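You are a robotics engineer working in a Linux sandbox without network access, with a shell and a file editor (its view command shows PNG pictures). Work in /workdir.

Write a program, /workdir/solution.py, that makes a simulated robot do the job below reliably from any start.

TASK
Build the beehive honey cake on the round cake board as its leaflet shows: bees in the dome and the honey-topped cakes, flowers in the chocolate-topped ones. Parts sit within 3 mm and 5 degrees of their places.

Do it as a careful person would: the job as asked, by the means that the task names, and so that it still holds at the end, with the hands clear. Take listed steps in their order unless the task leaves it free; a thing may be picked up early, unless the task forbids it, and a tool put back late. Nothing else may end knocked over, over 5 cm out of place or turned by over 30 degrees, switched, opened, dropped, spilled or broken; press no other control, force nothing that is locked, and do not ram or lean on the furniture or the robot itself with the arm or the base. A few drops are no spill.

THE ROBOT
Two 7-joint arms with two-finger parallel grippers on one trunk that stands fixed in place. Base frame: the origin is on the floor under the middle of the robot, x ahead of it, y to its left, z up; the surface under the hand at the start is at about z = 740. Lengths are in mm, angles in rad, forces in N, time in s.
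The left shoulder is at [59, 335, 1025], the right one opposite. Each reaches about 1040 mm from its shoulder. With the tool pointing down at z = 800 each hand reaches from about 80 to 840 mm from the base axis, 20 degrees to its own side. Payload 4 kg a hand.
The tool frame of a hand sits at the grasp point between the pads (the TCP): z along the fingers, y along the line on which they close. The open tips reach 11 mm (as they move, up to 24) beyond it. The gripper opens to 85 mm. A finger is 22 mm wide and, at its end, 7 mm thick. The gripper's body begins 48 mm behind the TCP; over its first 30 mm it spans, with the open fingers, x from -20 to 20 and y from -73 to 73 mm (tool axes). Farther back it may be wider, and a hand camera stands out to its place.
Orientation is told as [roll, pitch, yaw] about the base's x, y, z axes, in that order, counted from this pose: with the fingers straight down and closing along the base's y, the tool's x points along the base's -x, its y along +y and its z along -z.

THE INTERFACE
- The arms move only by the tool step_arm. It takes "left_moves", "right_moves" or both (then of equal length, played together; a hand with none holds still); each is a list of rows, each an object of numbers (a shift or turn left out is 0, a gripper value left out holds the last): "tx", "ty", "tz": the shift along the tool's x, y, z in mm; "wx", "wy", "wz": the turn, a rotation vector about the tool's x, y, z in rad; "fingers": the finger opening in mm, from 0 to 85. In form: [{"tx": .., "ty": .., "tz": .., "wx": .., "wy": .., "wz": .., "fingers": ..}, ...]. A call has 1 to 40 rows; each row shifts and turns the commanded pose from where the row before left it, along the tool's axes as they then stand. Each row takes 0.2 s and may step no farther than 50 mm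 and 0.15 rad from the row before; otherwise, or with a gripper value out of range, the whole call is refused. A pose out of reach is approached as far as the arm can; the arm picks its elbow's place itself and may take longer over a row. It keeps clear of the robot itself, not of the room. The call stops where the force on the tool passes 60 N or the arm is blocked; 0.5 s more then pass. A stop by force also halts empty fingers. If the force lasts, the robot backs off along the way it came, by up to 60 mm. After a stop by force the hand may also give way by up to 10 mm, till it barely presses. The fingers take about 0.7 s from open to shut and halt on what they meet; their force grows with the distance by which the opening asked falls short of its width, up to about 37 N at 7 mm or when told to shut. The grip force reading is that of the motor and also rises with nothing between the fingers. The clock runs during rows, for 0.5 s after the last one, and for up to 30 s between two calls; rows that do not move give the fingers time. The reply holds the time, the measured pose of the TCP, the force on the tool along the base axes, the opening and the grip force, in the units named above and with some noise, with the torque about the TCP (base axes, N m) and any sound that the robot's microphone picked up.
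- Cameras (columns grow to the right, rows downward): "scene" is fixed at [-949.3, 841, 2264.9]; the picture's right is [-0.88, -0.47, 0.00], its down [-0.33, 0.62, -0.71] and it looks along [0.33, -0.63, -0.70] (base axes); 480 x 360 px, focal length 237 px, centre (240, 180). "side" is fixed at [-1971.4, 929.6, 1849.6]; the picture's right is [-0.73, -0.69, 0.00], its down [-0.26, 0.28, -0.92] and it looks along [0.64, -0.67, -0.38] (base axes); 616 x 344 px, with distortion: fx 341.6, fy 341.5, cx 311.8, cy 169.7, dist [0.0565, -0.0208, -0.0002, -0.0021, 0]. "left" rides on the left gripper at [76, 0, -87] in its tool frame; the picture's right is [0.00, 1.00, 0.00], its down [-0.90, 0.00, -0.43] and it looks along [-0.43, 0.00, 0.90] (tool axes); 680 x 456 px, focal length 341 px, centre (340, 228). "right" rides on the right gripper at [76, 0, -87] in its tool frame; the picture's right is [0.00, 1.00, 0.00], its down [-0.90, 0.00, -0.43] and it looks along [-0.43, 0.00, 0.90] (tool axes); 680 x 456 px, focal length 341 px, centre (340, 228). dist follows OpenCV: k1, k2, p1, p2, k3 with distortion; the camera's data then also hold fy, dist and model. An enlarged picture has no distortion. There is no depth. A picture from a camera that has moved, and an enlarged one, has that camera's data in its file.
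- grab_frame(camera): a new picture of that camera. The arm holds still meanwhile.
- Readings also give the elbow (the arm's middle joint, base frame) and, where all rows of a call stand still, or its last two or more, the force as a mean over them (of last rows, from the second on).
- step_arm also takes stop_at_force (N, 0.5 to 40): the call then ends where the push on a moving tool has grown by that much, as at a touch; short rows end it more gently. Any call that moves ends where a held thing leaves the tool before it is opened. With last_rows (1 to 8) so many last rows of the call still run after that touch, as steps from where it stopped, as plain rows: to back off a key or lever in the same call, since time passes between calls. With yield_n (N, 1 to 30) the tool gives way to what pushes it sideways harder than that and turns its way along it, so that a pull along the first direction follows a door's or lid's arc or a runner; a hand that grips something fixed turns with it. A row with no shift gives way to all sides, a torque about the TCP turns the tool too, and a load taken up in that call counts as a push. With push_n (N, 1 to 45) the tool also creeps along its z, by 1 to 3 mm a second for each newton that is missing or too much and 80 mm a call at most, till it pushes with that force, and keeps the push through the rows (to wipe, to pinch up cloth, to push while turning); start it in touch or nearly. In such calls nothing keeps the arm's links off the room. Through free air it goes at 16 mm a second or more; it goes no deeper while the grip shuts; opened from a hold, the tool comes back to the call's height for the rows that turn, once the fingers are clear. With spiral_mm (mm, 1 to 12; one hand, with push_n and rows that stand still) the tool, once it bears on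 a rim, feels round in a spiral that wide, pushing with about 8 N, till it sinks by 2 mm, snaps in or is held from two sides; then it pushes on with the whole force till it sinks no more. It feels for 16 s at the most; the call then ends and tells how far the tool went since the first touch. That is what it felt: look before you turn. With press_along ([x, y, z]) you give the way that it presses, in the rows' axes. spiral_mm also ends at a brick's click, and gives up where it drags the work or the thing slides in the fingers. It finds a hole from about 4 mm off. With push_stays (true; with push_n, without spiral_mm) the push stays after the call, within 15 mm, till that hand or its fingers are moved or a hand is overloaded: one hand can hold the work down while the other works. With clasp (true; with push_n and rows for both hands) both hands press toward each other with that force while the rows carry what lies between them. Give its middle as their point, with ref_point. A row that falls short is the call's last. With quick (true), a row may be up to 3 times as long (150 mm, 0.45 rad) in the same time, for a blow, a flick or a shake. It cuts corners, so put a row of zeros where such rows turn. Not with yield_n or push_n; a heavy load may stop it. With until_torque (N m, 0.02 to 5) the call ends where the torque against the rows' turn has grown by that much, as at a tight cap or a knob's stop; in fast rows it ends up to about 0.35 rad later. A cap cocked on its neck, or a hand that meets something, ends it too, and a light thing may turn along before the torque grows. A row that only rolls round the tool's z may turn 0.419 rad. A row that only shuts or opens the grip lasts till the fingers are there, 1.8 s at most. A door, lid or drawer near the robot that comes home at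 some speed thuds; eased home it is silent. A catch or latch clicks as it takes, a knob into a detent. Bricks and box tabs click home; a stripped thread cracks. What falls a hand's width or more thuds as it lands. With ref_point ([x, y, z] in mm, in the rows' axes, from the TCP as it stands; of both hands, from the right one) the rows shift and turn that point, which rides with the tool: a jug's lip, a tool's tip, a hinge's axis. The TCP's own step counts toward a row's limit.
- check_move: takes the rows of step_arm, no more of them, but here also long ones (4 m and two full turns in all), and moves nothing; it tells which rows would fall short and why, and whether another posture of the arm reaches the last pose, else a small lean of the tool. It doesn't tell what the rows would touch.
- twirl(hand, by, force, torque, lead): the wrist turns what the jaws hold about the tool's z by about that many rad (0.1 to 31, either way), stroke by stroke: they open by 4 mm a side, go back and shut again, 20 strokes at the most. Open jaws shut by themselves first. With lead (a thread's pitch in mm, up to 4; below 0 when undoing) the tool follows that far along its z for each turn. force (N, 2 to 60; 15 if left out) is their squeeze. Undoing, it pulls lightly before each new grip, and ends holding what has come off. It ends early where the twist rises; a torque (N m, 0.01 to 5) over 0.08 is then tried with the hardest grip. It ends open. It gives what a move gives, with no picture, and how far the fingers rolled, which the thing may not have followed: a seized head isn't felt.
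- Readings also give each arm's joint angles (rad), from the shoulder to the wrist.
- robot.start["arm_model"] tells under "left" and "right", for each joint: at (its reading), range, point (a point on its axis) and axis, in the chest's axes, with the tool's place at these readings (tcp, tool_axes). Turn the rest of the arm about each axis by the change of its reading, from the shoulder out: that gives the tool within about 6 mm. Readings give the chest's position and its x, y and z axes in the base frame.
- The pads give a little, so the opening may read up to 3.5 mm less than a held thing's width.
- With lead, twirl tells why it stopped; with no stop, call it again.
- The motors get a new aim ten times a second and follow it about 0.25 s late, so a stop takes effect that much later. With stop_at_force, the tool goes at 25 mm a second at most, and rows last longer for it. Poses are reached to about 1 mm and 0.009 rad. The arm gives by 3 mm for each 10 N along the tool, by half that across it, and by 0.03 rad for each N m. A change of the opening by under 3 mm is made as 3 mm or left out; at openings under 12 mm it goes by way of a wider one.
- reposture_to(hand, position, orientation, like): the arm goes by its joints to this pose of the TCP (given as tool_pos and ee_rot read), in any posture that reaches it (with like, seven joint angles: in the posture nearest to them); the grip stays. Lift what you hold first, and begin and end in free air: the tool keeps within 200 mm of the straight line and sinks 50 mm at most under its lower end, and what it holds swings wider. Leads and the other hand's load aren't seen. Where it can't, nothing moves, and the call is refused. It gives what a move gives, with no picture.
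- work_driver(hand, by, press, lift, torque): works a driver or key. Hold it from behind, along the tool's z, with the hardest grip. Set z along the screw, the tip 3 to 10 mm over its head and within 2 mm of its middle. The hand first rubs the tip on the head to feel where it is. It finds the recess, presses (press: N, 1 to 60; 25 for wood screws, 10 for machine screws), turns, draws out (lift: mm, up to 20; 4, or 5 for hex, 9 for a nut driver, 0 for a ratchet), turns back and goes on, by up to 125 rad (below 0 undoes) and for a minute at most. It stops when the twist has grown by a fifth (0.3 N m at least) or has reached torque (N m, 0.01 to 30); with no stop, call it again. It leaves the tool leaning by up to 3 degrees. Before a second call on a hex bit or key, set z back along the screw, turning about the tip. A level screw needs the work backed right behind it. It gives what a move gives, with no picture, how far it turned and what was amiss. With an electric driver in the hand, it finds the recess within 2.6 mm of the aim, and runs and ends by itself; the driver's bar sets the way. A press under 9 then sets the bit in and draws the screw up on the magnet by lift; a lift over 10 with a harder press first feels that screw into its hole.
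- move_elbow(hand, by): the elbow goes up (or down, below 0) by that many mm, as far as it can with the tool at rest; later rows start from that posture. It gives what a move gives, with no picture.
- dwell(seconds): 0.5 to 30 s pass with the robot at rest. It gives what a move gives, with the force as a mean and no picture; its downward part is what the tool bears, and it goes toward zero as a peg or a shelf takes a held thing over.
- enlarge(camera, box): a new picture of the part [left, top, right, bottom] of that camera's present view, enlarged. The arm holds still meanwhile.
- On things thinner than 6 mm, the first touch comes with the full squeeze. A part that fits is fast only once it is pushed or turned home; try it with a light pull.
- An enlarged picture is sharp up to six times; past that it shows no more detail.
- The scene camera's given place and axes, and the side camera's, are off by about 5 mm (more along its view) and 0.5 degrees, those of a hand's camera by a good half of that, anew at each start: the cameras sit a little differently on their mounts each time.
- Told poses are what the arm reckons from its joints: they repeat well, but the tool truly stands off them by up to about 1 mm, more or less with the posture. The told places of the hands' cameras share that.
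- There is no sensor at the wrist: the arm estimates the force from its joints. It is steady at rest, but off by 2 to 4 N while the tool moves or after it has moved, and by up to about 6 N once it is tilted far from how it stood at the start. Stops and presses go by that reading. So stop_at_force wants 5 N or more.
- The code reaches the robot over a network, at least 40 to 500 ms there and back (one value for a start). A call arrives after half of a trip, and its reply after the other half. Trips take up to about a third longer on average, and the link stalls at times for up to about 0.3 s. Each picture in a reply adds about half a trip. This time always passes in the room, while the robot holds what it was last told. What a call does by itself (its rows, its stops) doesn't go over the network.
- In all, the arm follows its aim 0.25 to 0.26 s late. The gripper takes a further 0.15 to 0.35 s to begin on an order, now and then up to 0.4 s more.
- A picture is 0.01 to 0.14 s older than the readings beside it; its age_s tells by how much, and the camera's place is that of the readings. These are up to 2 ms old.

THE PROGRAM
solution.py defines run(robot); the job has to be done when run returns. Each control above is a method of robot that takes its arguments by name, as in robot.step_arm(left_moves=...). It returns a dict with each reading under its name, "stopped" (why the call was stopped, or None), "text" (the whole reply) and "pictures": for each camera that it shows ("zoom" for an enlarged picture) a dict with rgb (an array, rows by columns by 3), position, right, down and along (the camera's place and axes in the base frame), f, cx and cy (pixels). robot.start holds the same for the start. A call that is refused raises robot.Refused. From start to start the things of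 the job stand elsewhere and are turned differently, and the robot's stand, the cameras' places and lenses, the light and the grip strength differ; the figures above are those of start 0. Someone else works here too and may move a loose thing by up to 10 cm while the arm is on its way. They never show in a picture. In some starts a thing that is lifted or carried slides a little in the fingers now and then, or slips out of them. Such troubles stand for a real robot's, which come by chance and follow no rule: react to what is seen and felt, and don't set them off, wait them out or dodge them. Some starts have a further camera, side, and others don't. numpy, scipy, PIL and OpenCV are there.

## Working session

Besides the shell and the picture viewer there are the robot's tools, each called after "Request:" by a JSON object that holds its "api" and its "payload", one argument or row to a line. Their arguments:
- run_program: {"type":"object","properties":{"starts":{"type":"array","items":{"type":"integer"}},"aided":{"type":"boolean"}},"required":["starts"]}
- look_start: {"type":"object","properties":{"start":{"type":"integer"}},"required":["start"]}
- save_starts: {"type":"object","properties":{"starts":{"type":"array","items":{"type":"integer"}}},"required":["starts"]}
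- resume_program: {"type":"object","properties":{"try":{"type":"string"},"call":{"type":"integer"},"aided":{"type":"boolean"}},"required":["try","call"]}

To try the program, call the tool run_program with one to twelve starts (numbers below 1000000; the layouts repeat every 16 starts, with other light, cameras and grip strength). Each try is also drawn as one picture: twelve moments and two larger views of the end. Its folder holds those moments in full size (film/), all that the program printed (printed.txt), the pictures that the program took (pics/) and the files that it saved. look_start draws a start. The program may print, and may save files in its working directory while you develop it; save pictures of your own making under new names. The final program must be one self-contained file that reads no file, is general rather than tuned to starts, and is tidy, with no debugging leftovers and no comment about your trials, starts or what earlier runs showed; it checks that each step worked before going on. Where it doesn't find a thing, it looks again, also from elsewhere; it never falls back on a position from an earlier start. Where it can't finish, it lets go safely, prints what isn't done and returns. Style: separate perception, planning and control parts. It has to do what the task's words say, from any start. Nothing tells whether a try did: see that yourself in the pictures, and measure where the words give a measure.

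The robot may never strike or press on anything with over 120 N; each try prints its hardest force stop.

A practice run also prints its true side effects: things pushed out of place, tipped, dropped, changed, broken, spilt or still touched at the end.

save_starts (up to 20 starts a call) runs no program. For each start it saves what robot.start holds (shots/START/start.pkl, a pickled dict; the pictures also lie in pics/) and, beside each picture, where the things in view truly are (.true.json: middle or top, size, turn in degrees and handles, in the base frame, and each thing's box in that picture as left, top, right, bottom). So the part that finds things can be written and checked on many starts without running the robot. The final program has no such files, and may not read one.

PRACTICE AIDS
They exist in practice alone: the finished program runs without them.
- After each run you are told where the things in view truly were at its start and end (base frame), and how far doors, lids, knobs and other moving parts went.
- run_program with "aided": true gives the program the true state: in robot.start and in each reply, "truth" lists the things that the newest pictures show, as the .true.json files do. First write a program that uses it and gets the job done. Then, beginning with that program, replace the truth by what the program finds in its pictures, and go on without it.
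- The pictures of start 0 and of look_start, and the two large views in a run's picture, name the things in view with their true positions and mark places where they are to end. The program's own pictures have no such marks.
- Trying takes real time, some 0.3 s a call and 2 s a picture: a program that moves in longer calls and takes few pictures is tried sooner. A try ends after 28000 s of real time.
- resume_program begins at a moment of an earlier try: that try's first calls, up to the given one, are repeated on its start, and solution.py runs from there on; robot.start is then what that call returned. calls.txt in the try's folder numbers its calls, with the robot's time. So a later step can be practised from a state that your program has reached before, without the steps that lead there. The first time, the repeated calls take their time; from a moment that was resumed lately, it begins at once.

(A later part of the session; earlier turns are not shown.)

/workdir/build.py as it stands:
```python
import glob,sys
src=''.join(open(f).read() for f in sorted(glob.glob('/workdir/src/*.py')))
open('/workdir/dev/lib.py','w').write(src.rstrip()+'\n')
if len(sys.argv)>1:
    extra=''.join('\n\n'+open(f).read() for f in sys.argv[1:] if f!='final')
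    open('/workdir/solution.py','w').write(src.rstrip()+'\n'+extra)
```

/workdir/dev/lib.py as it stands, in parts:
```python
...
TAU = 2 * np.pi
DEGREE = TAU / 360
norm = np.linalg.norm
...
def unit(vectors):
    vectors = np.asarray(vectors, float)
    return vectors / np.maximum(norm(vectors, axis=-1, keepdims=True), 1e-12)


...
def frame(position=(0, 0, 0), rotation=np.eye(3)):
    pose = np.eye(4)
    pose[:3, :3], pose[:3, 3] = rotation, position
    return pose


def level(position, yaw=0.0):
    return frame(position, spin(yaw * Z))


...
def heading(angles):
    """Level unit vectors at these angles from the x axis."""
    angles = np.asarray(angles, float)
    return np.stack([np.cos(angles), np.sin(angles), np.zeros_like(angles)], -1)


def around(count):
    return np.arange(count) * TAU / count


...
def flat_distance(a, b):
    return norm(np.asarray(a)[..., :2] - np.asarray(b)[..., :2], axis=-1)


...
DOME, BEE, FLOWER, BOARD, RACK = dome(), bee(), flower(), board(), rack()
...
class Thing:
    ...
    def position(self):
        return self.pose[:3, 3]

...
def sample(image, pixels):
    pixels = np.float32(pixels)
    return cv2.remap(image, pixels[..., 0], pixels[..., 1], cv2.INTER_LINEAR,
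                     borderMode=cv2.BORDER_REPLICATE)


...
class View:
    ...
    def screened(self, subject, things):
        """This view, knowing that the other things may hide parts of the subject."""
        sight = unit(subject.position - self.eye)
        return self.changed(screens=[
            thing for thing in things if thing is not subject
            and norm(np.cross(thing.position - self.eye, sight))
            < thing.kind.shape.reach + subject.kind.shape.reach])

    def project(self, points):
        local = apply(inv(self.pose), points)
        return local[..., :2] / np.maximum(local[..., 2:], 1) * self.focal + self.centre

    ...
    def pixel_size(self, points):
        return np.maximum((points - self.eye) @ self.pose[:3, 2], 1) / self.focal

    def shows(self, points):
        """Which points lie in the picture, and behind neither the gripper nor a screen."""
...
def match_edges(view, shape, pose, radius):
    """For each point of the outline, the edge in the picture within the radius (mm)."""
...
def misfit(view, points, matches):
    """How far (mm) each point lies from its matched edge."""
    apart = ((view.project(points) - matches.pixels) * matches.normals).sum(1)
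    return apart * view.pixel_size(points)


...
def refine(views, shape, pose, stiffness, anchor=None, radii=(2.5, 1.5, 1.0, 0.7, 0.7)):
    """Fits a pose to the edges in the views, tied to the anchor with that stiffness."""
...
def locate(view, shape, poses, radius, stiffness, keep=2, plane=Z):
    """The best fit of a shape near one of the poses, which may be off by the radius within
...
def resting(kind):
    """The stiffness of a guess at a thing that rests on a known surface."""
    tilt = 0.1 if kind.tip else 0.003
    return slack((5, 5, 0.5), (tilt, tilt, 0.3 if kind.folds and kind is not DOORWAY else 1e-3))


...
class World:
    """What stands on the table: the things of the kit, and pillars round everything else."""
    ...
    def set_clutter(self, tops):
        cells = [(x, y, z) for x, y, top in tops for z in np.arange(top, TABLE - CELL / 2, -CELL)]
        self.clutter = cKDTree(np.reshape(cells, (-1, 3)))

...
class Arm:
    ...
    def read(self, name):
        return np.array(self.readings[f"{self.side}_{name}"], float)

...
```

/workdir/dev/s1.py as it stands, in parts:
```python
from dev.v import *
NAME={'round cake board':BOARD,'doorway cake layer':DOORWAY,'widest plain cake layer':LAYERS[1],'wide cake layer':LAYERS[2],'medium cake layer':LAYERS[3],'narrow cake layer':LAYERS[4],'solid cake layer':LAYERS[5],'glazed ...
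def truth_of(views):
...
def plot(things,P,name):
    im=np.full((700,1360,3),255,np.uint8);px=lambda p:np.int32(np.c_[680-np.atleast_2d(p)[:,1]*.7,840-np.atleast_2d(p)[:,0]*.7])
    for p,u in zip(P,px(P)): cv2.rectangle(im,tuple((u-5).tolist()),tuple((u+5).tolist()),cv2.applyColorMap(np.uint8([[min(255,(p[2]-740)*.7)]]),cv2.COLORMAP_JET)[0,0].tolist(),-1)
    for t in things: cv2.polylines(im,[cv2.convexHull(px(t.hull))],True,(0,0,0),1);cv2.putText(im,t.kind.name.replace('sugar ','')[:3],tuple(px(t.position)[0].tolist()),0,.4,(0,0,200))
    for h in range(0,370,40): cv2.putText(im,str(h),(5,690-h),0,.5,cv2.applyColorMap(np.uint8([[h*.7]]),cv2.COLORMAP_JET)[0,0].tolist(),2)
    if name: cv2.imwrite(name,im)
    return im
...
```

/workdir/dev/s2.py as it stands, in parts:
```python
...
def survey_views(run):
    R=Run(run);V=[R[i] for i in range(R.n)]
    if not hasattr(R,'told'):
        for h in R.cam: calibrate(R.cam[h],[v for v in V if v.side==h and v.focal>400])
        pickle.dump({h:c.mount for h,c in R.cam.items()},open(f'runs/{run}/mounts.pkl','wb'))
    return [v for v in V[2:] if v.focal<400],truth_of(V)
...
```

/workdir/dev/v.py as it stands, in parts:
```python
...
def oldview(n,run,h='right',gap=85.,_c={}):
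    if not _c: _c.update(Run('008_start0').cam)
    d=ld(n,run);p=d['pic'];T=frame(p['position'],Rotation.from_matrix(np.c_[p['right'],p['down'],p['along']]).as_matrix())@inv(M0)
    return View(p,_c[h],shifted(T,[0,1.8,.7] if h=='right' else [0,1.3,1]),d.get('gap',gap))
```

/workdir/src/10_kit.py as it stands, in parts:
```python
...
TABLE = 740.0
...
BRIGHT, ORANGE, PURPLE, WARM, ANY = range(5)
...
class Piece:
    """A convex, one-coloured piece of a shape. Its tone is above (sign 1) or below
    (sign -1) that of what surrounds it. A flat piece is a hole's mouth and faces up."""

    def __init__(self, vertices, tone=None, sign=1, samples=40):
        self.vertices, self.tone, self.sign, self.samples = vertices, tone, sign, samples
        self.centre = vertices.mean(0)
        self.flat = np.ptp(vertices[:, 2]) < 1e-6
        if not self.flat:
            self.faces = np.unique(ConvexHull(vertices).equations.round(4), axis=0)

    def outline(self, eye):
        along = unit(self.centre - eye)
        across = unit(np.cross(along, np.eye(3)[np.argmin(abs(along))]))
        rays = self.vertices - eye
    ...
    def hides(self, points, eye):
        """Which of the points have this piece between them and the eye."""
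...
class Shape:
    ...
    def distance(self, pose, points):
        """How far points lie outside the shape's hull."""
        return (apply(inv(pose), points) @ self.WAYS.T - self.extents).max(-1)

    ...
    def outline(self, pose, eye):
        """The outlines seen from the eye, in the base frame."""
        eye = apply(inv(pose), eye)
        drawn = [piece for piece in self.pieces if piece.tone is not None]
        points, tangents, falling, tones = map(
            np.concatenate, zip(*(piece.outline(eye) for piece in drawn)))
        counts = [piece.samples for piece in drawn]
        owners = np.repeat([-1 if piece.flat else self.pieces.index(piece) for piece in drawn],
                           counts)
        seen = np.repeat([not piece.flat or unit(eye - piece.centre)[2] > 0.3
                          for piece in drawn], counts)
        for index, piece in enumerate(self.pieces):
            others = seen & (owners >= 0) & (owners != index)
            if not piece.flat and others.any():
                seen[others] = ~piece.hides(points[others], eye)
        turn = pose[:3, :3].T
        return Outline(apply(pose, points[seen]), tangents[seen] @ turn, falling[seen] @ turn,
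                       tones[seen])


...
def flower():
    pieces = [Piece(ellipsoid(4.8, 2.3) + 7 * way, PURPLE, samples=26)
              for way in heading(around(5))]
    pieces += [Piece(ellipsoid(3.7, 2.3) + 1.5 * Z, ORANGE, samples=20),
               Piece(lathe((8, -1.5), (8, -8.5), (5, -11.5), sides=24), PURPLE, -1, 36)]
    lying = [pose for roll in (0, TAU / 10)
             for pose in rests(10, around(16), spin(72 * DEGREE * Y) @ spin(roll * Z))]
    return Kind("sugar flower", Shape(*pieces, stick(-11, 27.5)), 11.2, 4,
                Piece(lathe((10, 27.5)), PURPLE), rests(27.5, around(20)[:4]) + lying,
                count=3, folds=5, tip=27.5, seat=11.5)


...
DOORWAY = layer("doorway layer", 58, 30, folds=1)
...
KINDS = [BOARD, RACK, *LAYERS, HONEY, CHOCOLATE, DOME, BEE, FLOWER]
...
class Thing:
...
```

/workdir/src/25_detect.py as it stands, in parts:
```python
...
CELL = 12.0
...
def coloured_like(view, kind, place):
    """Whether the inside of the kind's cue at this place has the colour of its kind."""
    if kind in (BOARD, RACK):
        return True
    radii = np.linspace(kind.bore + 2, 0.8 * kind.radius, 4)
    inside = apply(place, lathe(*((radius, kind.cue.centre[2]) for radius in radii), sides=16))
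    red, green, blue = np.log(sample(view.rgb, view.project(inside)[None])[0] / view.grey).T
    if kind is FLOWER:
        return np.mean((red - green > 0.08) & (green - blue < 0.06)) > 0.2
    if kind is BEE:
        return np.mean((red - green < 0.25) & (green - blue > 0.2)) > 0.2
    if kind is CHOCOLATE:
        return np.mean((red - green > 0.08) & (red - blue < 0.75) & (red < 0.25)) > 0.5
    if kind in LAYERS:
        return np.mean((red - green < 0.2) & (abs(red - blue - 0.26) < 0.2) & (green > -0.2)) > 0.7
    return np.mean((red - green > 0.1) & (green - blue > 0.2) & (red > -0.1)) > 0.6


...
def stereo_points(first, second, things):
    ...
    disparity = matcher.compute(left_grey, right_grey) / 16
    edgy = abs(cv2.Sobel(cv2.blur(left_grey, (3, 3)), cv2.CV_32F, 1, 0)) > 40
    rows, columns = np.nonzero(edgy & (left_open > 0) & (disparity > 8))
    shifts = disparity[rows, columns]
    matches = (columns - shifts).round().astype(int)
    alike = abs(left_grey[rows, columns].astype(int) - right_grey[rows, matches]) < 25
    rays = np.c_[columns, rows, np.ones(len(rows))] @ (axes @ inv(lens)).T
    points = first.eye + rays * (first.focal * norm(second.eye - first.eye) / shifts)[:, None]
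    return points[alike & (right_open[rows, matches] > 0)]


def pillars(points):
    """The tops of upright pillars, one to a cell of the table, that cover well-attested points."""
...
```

View /workdir/view/a.png

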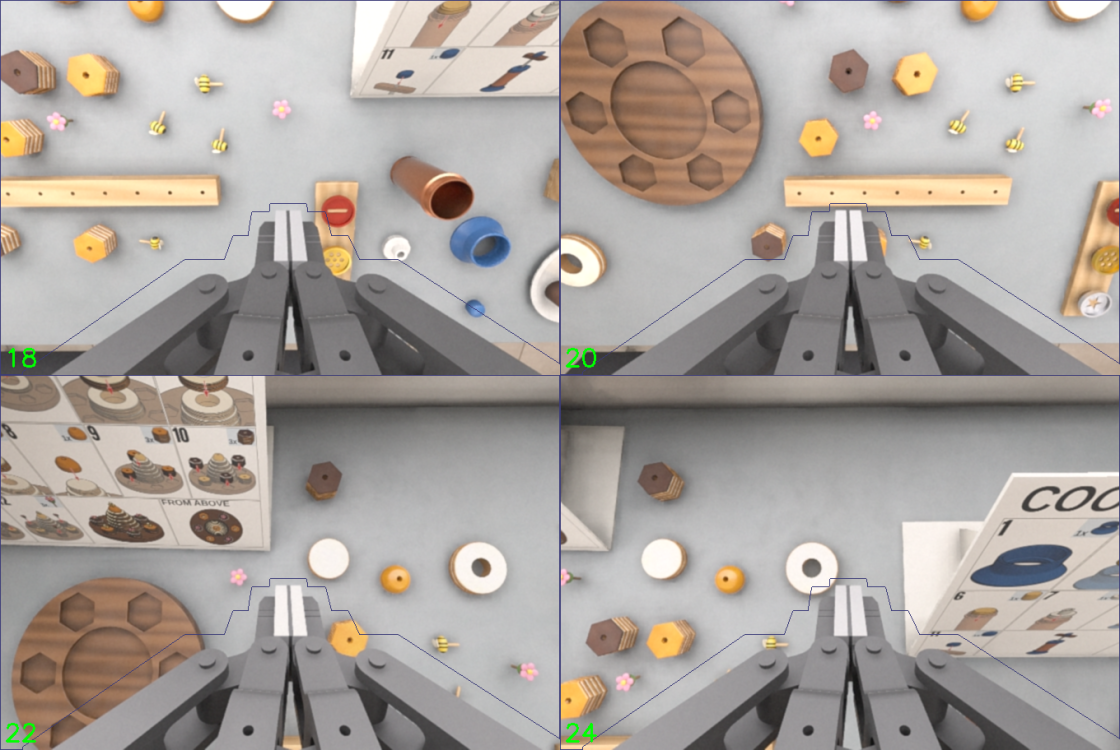

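```bash
cd /workdir && python3 - <<'E'
p='src/25_detect.py';s=open(p).read()
s=s.replace("(abs(red - blue - 0.26) < 0.2)","(abs(red - blue - 0.17) < 0.33)")
s=s.replace('''    return points[alike & (right_open[rows, matches] > 0)]
''','''    points = points[alike & (right_open[rows, matches] > 0) & (points[:, 2] > TABLE + CELL / 2)]
    for thing in things:
        points = points[thing.kind.shape.distance(thing.pose, points) > 14]
    return points
''')
open(p,'w').write(s)
p='src/10_kit.py';s=open(p).read()
s=s.replace('''    (sign -1) that of what surrounds it. A flat piece is a hole's mouth and faces up."""

    def __init__(self, vertices, tone=None, sign=1, samples=40):
        self.vertices, self.tone, self.sign, self.samples = vertices, tone, sign, samples
        self.centre = vertices.mean(0)''','''    (sign -1) that of what surrounds it. A flat piece faces up. Pieces that blend show no
    outline against one another."""

    def __init__(self, vertices, tone=None, sign=1, samples=40, blends=False):
        self.vertices, self.tone, self.sign, self.samples = vertices, tone, sign, samples
        self.centre, self.blends = vertices.mean(0), blends''')
s=s.replace('''        for index, piece in enumerate(self.pieces):
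            others = seen & (owners >= 0) & (owners != index)
            if not piece.flat and others.any():
                seen[others] = ~piece.hides(points[others], eye)
''','''        beyond = points + np.repeat([[piece.blends] for piece in drawn], counts, 0) * (points - eye)
        for index, piece in enumerate(self.pieces):
            others = seen & (owners >= 0) & (owners != index)
            if not piece.flat and others.any():
                seen[others] = ~piece.hides((beyond if piece.blends else points)[others], eye)
''')
s=s.replace("7 * way, PURPLE, samples=26)","7 * way, PURPLE, samples=26, blends=True)")
open(p,'w').write(s)
E
python3 build.py; (python3 -m dev.s2 008_start0 008_start1 010_start3 009_start2 009_start4 > /tmp/a.txt 2>&1 &  python3 -m dev.s2 010_start5 010_start8 010_start9 009_start6 009_start7 > /tmp/b.txt 2>&1; wait); cat /tmp/a.txt /tmp/b.txt
cat > dev/s4.py <<'E'
from dev.s1 import *
def world_of(run):
    d=pickle.load(open(f'runs/{run}/world.pkl','rb'));W=World();W.things=[Thing(KINDS[k],p) for k,p in d['things']];W.tops=pillars(d['pts']);W.set_clutter(W.tops);return W
if __name__=='__main__':
    ims=[]
    for run in sys.argv[1:]:
        W=world_of(run);ims.append(cv2.resize(plot(W.things,W.tops,None)[30:640,130:1230],None,fx=.7,fy=.7,interpolation=cv2.INTER_AREA))
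    cv2.imwrite('view/a.png',np.vstack([np.hstack(ims[i:i+2]) for i in range(0,len(ims),2)]))
E
sed -i 's/tuple((u-5).tolist()),tuple((u+5).tolist())/tuple((u-4).tolist()),tuple((u+4).tolist())/' dev/s1.py
python3 -m dev.s4 010_start3 010_start5 010_start8 010_start9 008_start0 008_start1
```

```text
008_start0 12s 53 missing [] bias [ 0.58  0.48 -0.78]
  q boa:85 rac:92 doo:100 wid:96 wid:100 med:99 nar:95 sol:87 hon:87/78/63 cho:83/74/66 dom:86 bee:79/75/74/72 flo:62/58/48
  false []
008_start1 15s 66 missing [] bias [1.08 1.06 0.26]
  q boa:77 rac:62 doo:95 wid:89 wid:95 med:95 nar:62 sol:74 hon:80/65/64 cho:83/77/72 dom:75 bee:68/67/60/58 flo:71/67/61
  false [('sugar flo', [790.0, -707.0], np.float64(0.51), 14)]
010_start3 13s 44 missing [] bias [ 0.41 -0.34 -0.38]
  q boa:98 rac:89 doo:95 wid:86 wid:100 med:90 nar:94 sol:94 hon:91/90/79 cho:86/85/76 dom:91 bee:92/80/79/69 flo:57/57/55
  false [('sugar bee', [353.0, -632.0], np.float64(0.47), 10), ('sugar flo', [780.0, 458.0], np.float64(0.41), 38)]
009_start2 7s 30 missing [] bias [ 0.48  0.07 -0.95]
  q boa:98 rac:84 doo:100 wid:100 wid:100 med:89 nar:93 sol:100 hon:87/81/75 cho:91/84/78 dom:83 bee:77/77/73/72 flo:81/79/70
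  false [('dome', [470.0, -584.0], np.float64(0.48), 10)]
009_start4 8s 37 missing [] bias [ 0.66  0.51 -0.72]
  q boa:93 rac:85 doo:95 wid:87 wid:87 med:92 nar:93 sol:100 hon:96/86/78 cho:97/96/89 dom:83 bee:81/73/72/56 flo:70/65/62
  false [('sugar bee', [550.0, -311.0], np.float64(0.42), 14), ('sugar bee', [675.0, -741.0], np.float64(0.4), 18)]
010_start5 10s 32 missing [] bias [ 0.1  -0.05 -0.58]
  q boa:92 rac:95 doo:100 wid:100 wid:100 med:100 nar:76 sol:100 hon:88/83/78 cho:93/87/84 dom:86 bee:89/82/79/78 flo:60/55/49
  false []
010_start8 14s 44 missing [] bias [ 0.09  0.43 -1.17]
  q boa:91 rac:98 doo:100 wid:97 wid:100 med:99 nar:92 sol:91 hon:96/87/77 cho:98/94/88 dom:72 bee:81/80/80/67 flo:60/57/51
  false []
010_start9 8s 22 missing [] bias [ 0.31  0.82 -0.17]
  q boa:84 rac:87 doo:82 wid:100 wid:95 med:88 nar:100 sol:100 hon:79/79/76 cho:88/85/76 dom:78 bee:87/82/82/81 flo:80/78/75
  false []
009_start6 12s 54 missing [] bias [ 0.54 -0.21  0.2 ]
  q boa:93 rac:75 doo:95 wid:100 wid:95 med:98 nar:92 sol:100 hon:95/83/82 cho:78/73/63 dom:84 bee:74/63/59/57 flo:62/51/50
  false [('sugar bee', [354.0, -481.0], np.float64(0.48), 16), ('sugar flo', [730.0, -845.0], np.float64(0.43), 10), ('sugar flo', [717.0, -878.0], np.float64(0.42), 10), ('sugar flo', [249.0, 316.0], np.float64(0.44), 16)]
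  BAD honey-topped comb cake [605.0, -454.0, 756.0] 0 [-233.75  125.04    0.01]
  BAD sugar bee [558.0, -137.0, 747.0] 90 [-131.31  -55.65    0.3 ]
009_start7 15s 94 missing ['honey-topped cake'] bias [-0.1  -0.15 -0.02]
  q boa:63 rac:68 doo:93 wid:98 wid:98 med:69 nar:53 sol:72 hon:87/57 cho:64/63/53 dom:68 bee:70/64/55/51 flo:66/62/49
  false [('sugar bee', [563.0, -133.0], np.float64(0.49), 20)]
```

View /workdir/view/a.png

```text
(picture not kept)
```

```bash
cd /workdir && cat > dev/s5.py <<'E'
from dev.s2 import *
from dev.s4 import world_of
def crop(v,p,items=(),r=30,n=170):
    c=v.project(p);h=r/v.pixel_size(np.array(p));s=n/2/h
    im=cv2.warpAffine(np.uint8(np.clip(v.rgb[...,::-1]*150/v.grey,0,255)),np.array([[s,0,n/2-s*c[0]],[0,s,n/2-s*c[1]]]),(n,n),flags=cv2.INTER_CUBIC)
    for shape,pose in items:
        m=match_edges(v,shape,pose,1.0)
        if m:
            e=misfit(v,m.points,m);ok=m.weights*(abs(e)<.3+.7*v.pixel_size(m.points))
            for q,o,w in zip((v.project(m.points)-c)*s+n/2,ok,m.weights): cv2.circle(im,(int(q[0]*8),int(q[1]*8)),6,(0,160,0) if o>.5 else (0,0,255) if w>.5 else (255,0,0),-1,cv2.LINE_AA,3)
    if hasattr(v,'i'): cv2.putText(im,str(v.i),(2,12),0,.4,(0,0,0))
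    return im
def grid(ims,cols,name='view/a.png'):
    ims=list(ims)
    while len(ims)%cols: ims.append(np.zeros_like(ims[0]))
    cv2.imwrite(name,np.vstack([np.hstack(ims[i:i+cols]) for i in range(0,len(ims),cols)]))
if __name__=='__main__':
  ims=[]
  for run,k,near in (('010_start5',FLOWER,None),('010_start8',FLOWER,None),('010_start3',BEE,(517,-294)),('008_start1',FLOWER,(510,-360)),('009_start4',BEE,(550,-311)),('009_start7',BEE,(558,-137))):
    S,T=survey_views(run);W=world_of(run)
    ts=[t for t in W.things if t.kind is k and (near is None or flat_distance(t.position,near)<40)] or [Thing(k,frame((*near,747)))]
    for t in ts:
        V=sorted((v for v in S[::2] if v.shows(t.position[None])[0]),key=lambda v:norm(v.eye-t.position))
        ims+=[crop(v,t.position,[(k.shape,t.pose)]*i) for v in (V*2)[:2] for i in(0,1)]
  grid(ims,8)
E
python3 -m dev.s5
```

```text
(no output)
```

View /workdir/view/a.png

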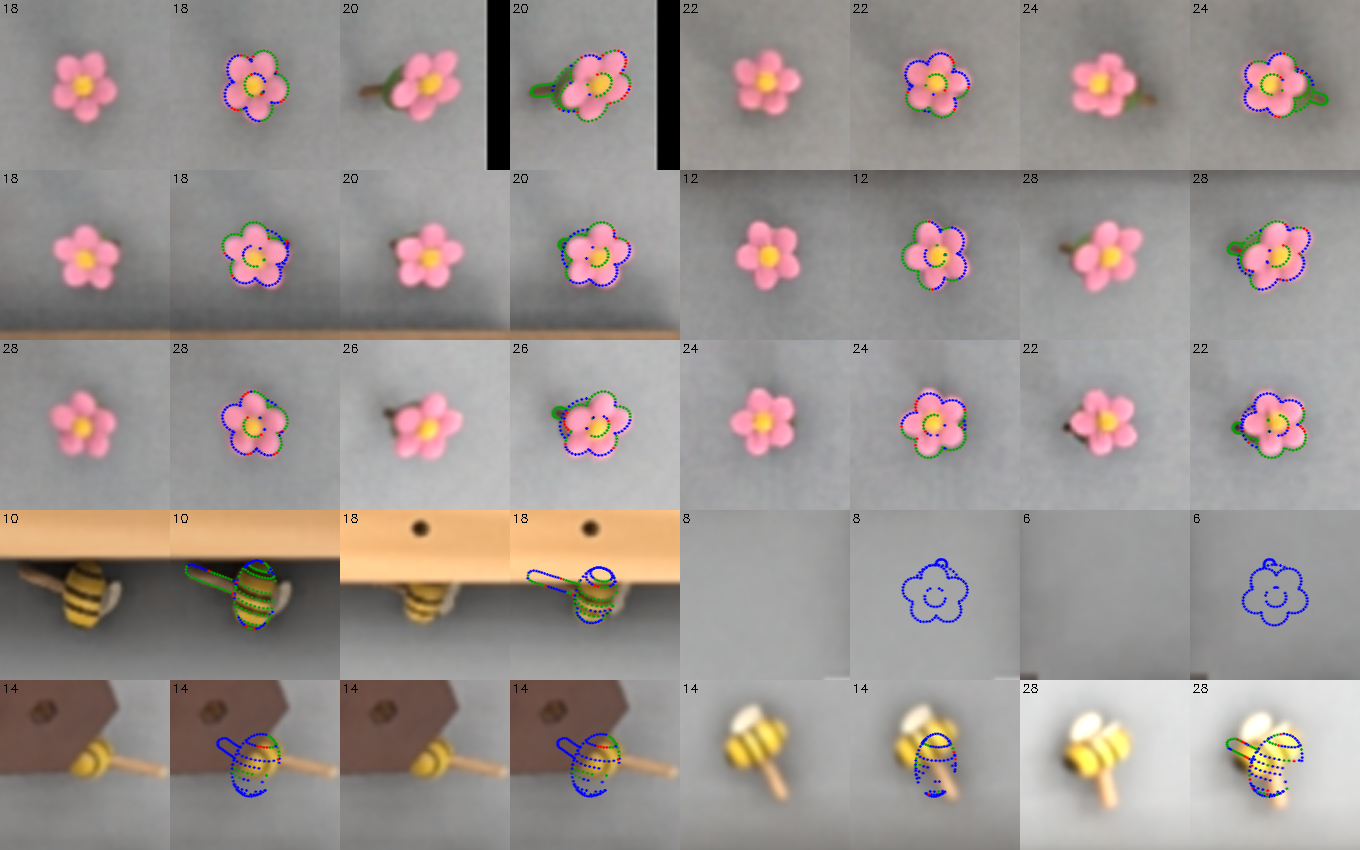

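```bash
cd /workdir && python3 - <<'E'
p='src/10_kit.py';s=open(p).read()
s=s.replace("7 * way, PURPLE, samples=26, blends=True)","7 * way, ANY, samples=26, blends=True)").replace("sides=24), PURPLE, -1, 36)]","sides=24), ANY, samples=36)]")
open(p,'w').write(s)
E
python3 build.py; cat > dev/d1.py <<'E'
from dev.s5 import *
rows=[]
def strip(v,pose,yaw):
    a=around(360)+yaw+TAU/4;P=pose[:3,3]+58.3*heading(a)[None]+np.linspace(18,-2,21)[:,None,None]*Z
    im=np.uint8(np.clip(sample(v.rgb,v.project(P))[...,::-1]*150/v.grey,0,255))
    face=(unit(v.eye-P[10])*heading(a)).sum(1);ok=(face>.12)&v.shows(P[10]);im[:,~ok]=(60,0,0)
    im=cv2.resize(im,(720,42),interpolation=cv2.INTER_NEAREST);cv2.putText(im,'%.2f %.1f'%(face[180],v.pixel_size(pose[:3,3])),(2,12),0,.4,(0,255,0));return im if ok[180] else None
for n,run in (('doorz','003'),('door0','006'),('door1','006'),('r116','006')):
    v=oldview(n,run+'_start0','left');f=locate(v,DOORWAY.shape,[level((458,364,740))],8,resting(DOORWAY));rows.append(strip(v,f.pose,85*DEGREE))
for run in '008_start0 008_start1 010_start3 010_start5 010_start8 010_start9 009_start2 009_start4 009_start6 009_start7'.split():
    S,T=survey_views(run);W=world_of(run);t=[t for t in W.things if t.kind is DOORWAY][0];u=[u for u in T if u['name'].startswith('doorway cake')][0];n=0
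    for v in S[::2]:
        f=refine([v],t.kind.shape,t.pose,resting(t.kind));r=strip(v.screened(t,W.things),f.pose,u['yaw']*DEGREE);rows.append(r);n+=r is not None
    print(run,u['yaw'],n,end='; ')
grid([r for r in rows if r is not None],2)
E
python3 -m dev.d1
```

```text
008_start0 85.0 2; 008_start1 -178.0 0; 010_start3 -157.0 0; 010_start5 87.0 1; 010_start8 -73.0 0; 010_start9 -83.0 0; 009_start2 -132.0 0; 009_start4 60.0 2; 009_start6 -102.0 1; 009_start7 -171.0 0; 
```

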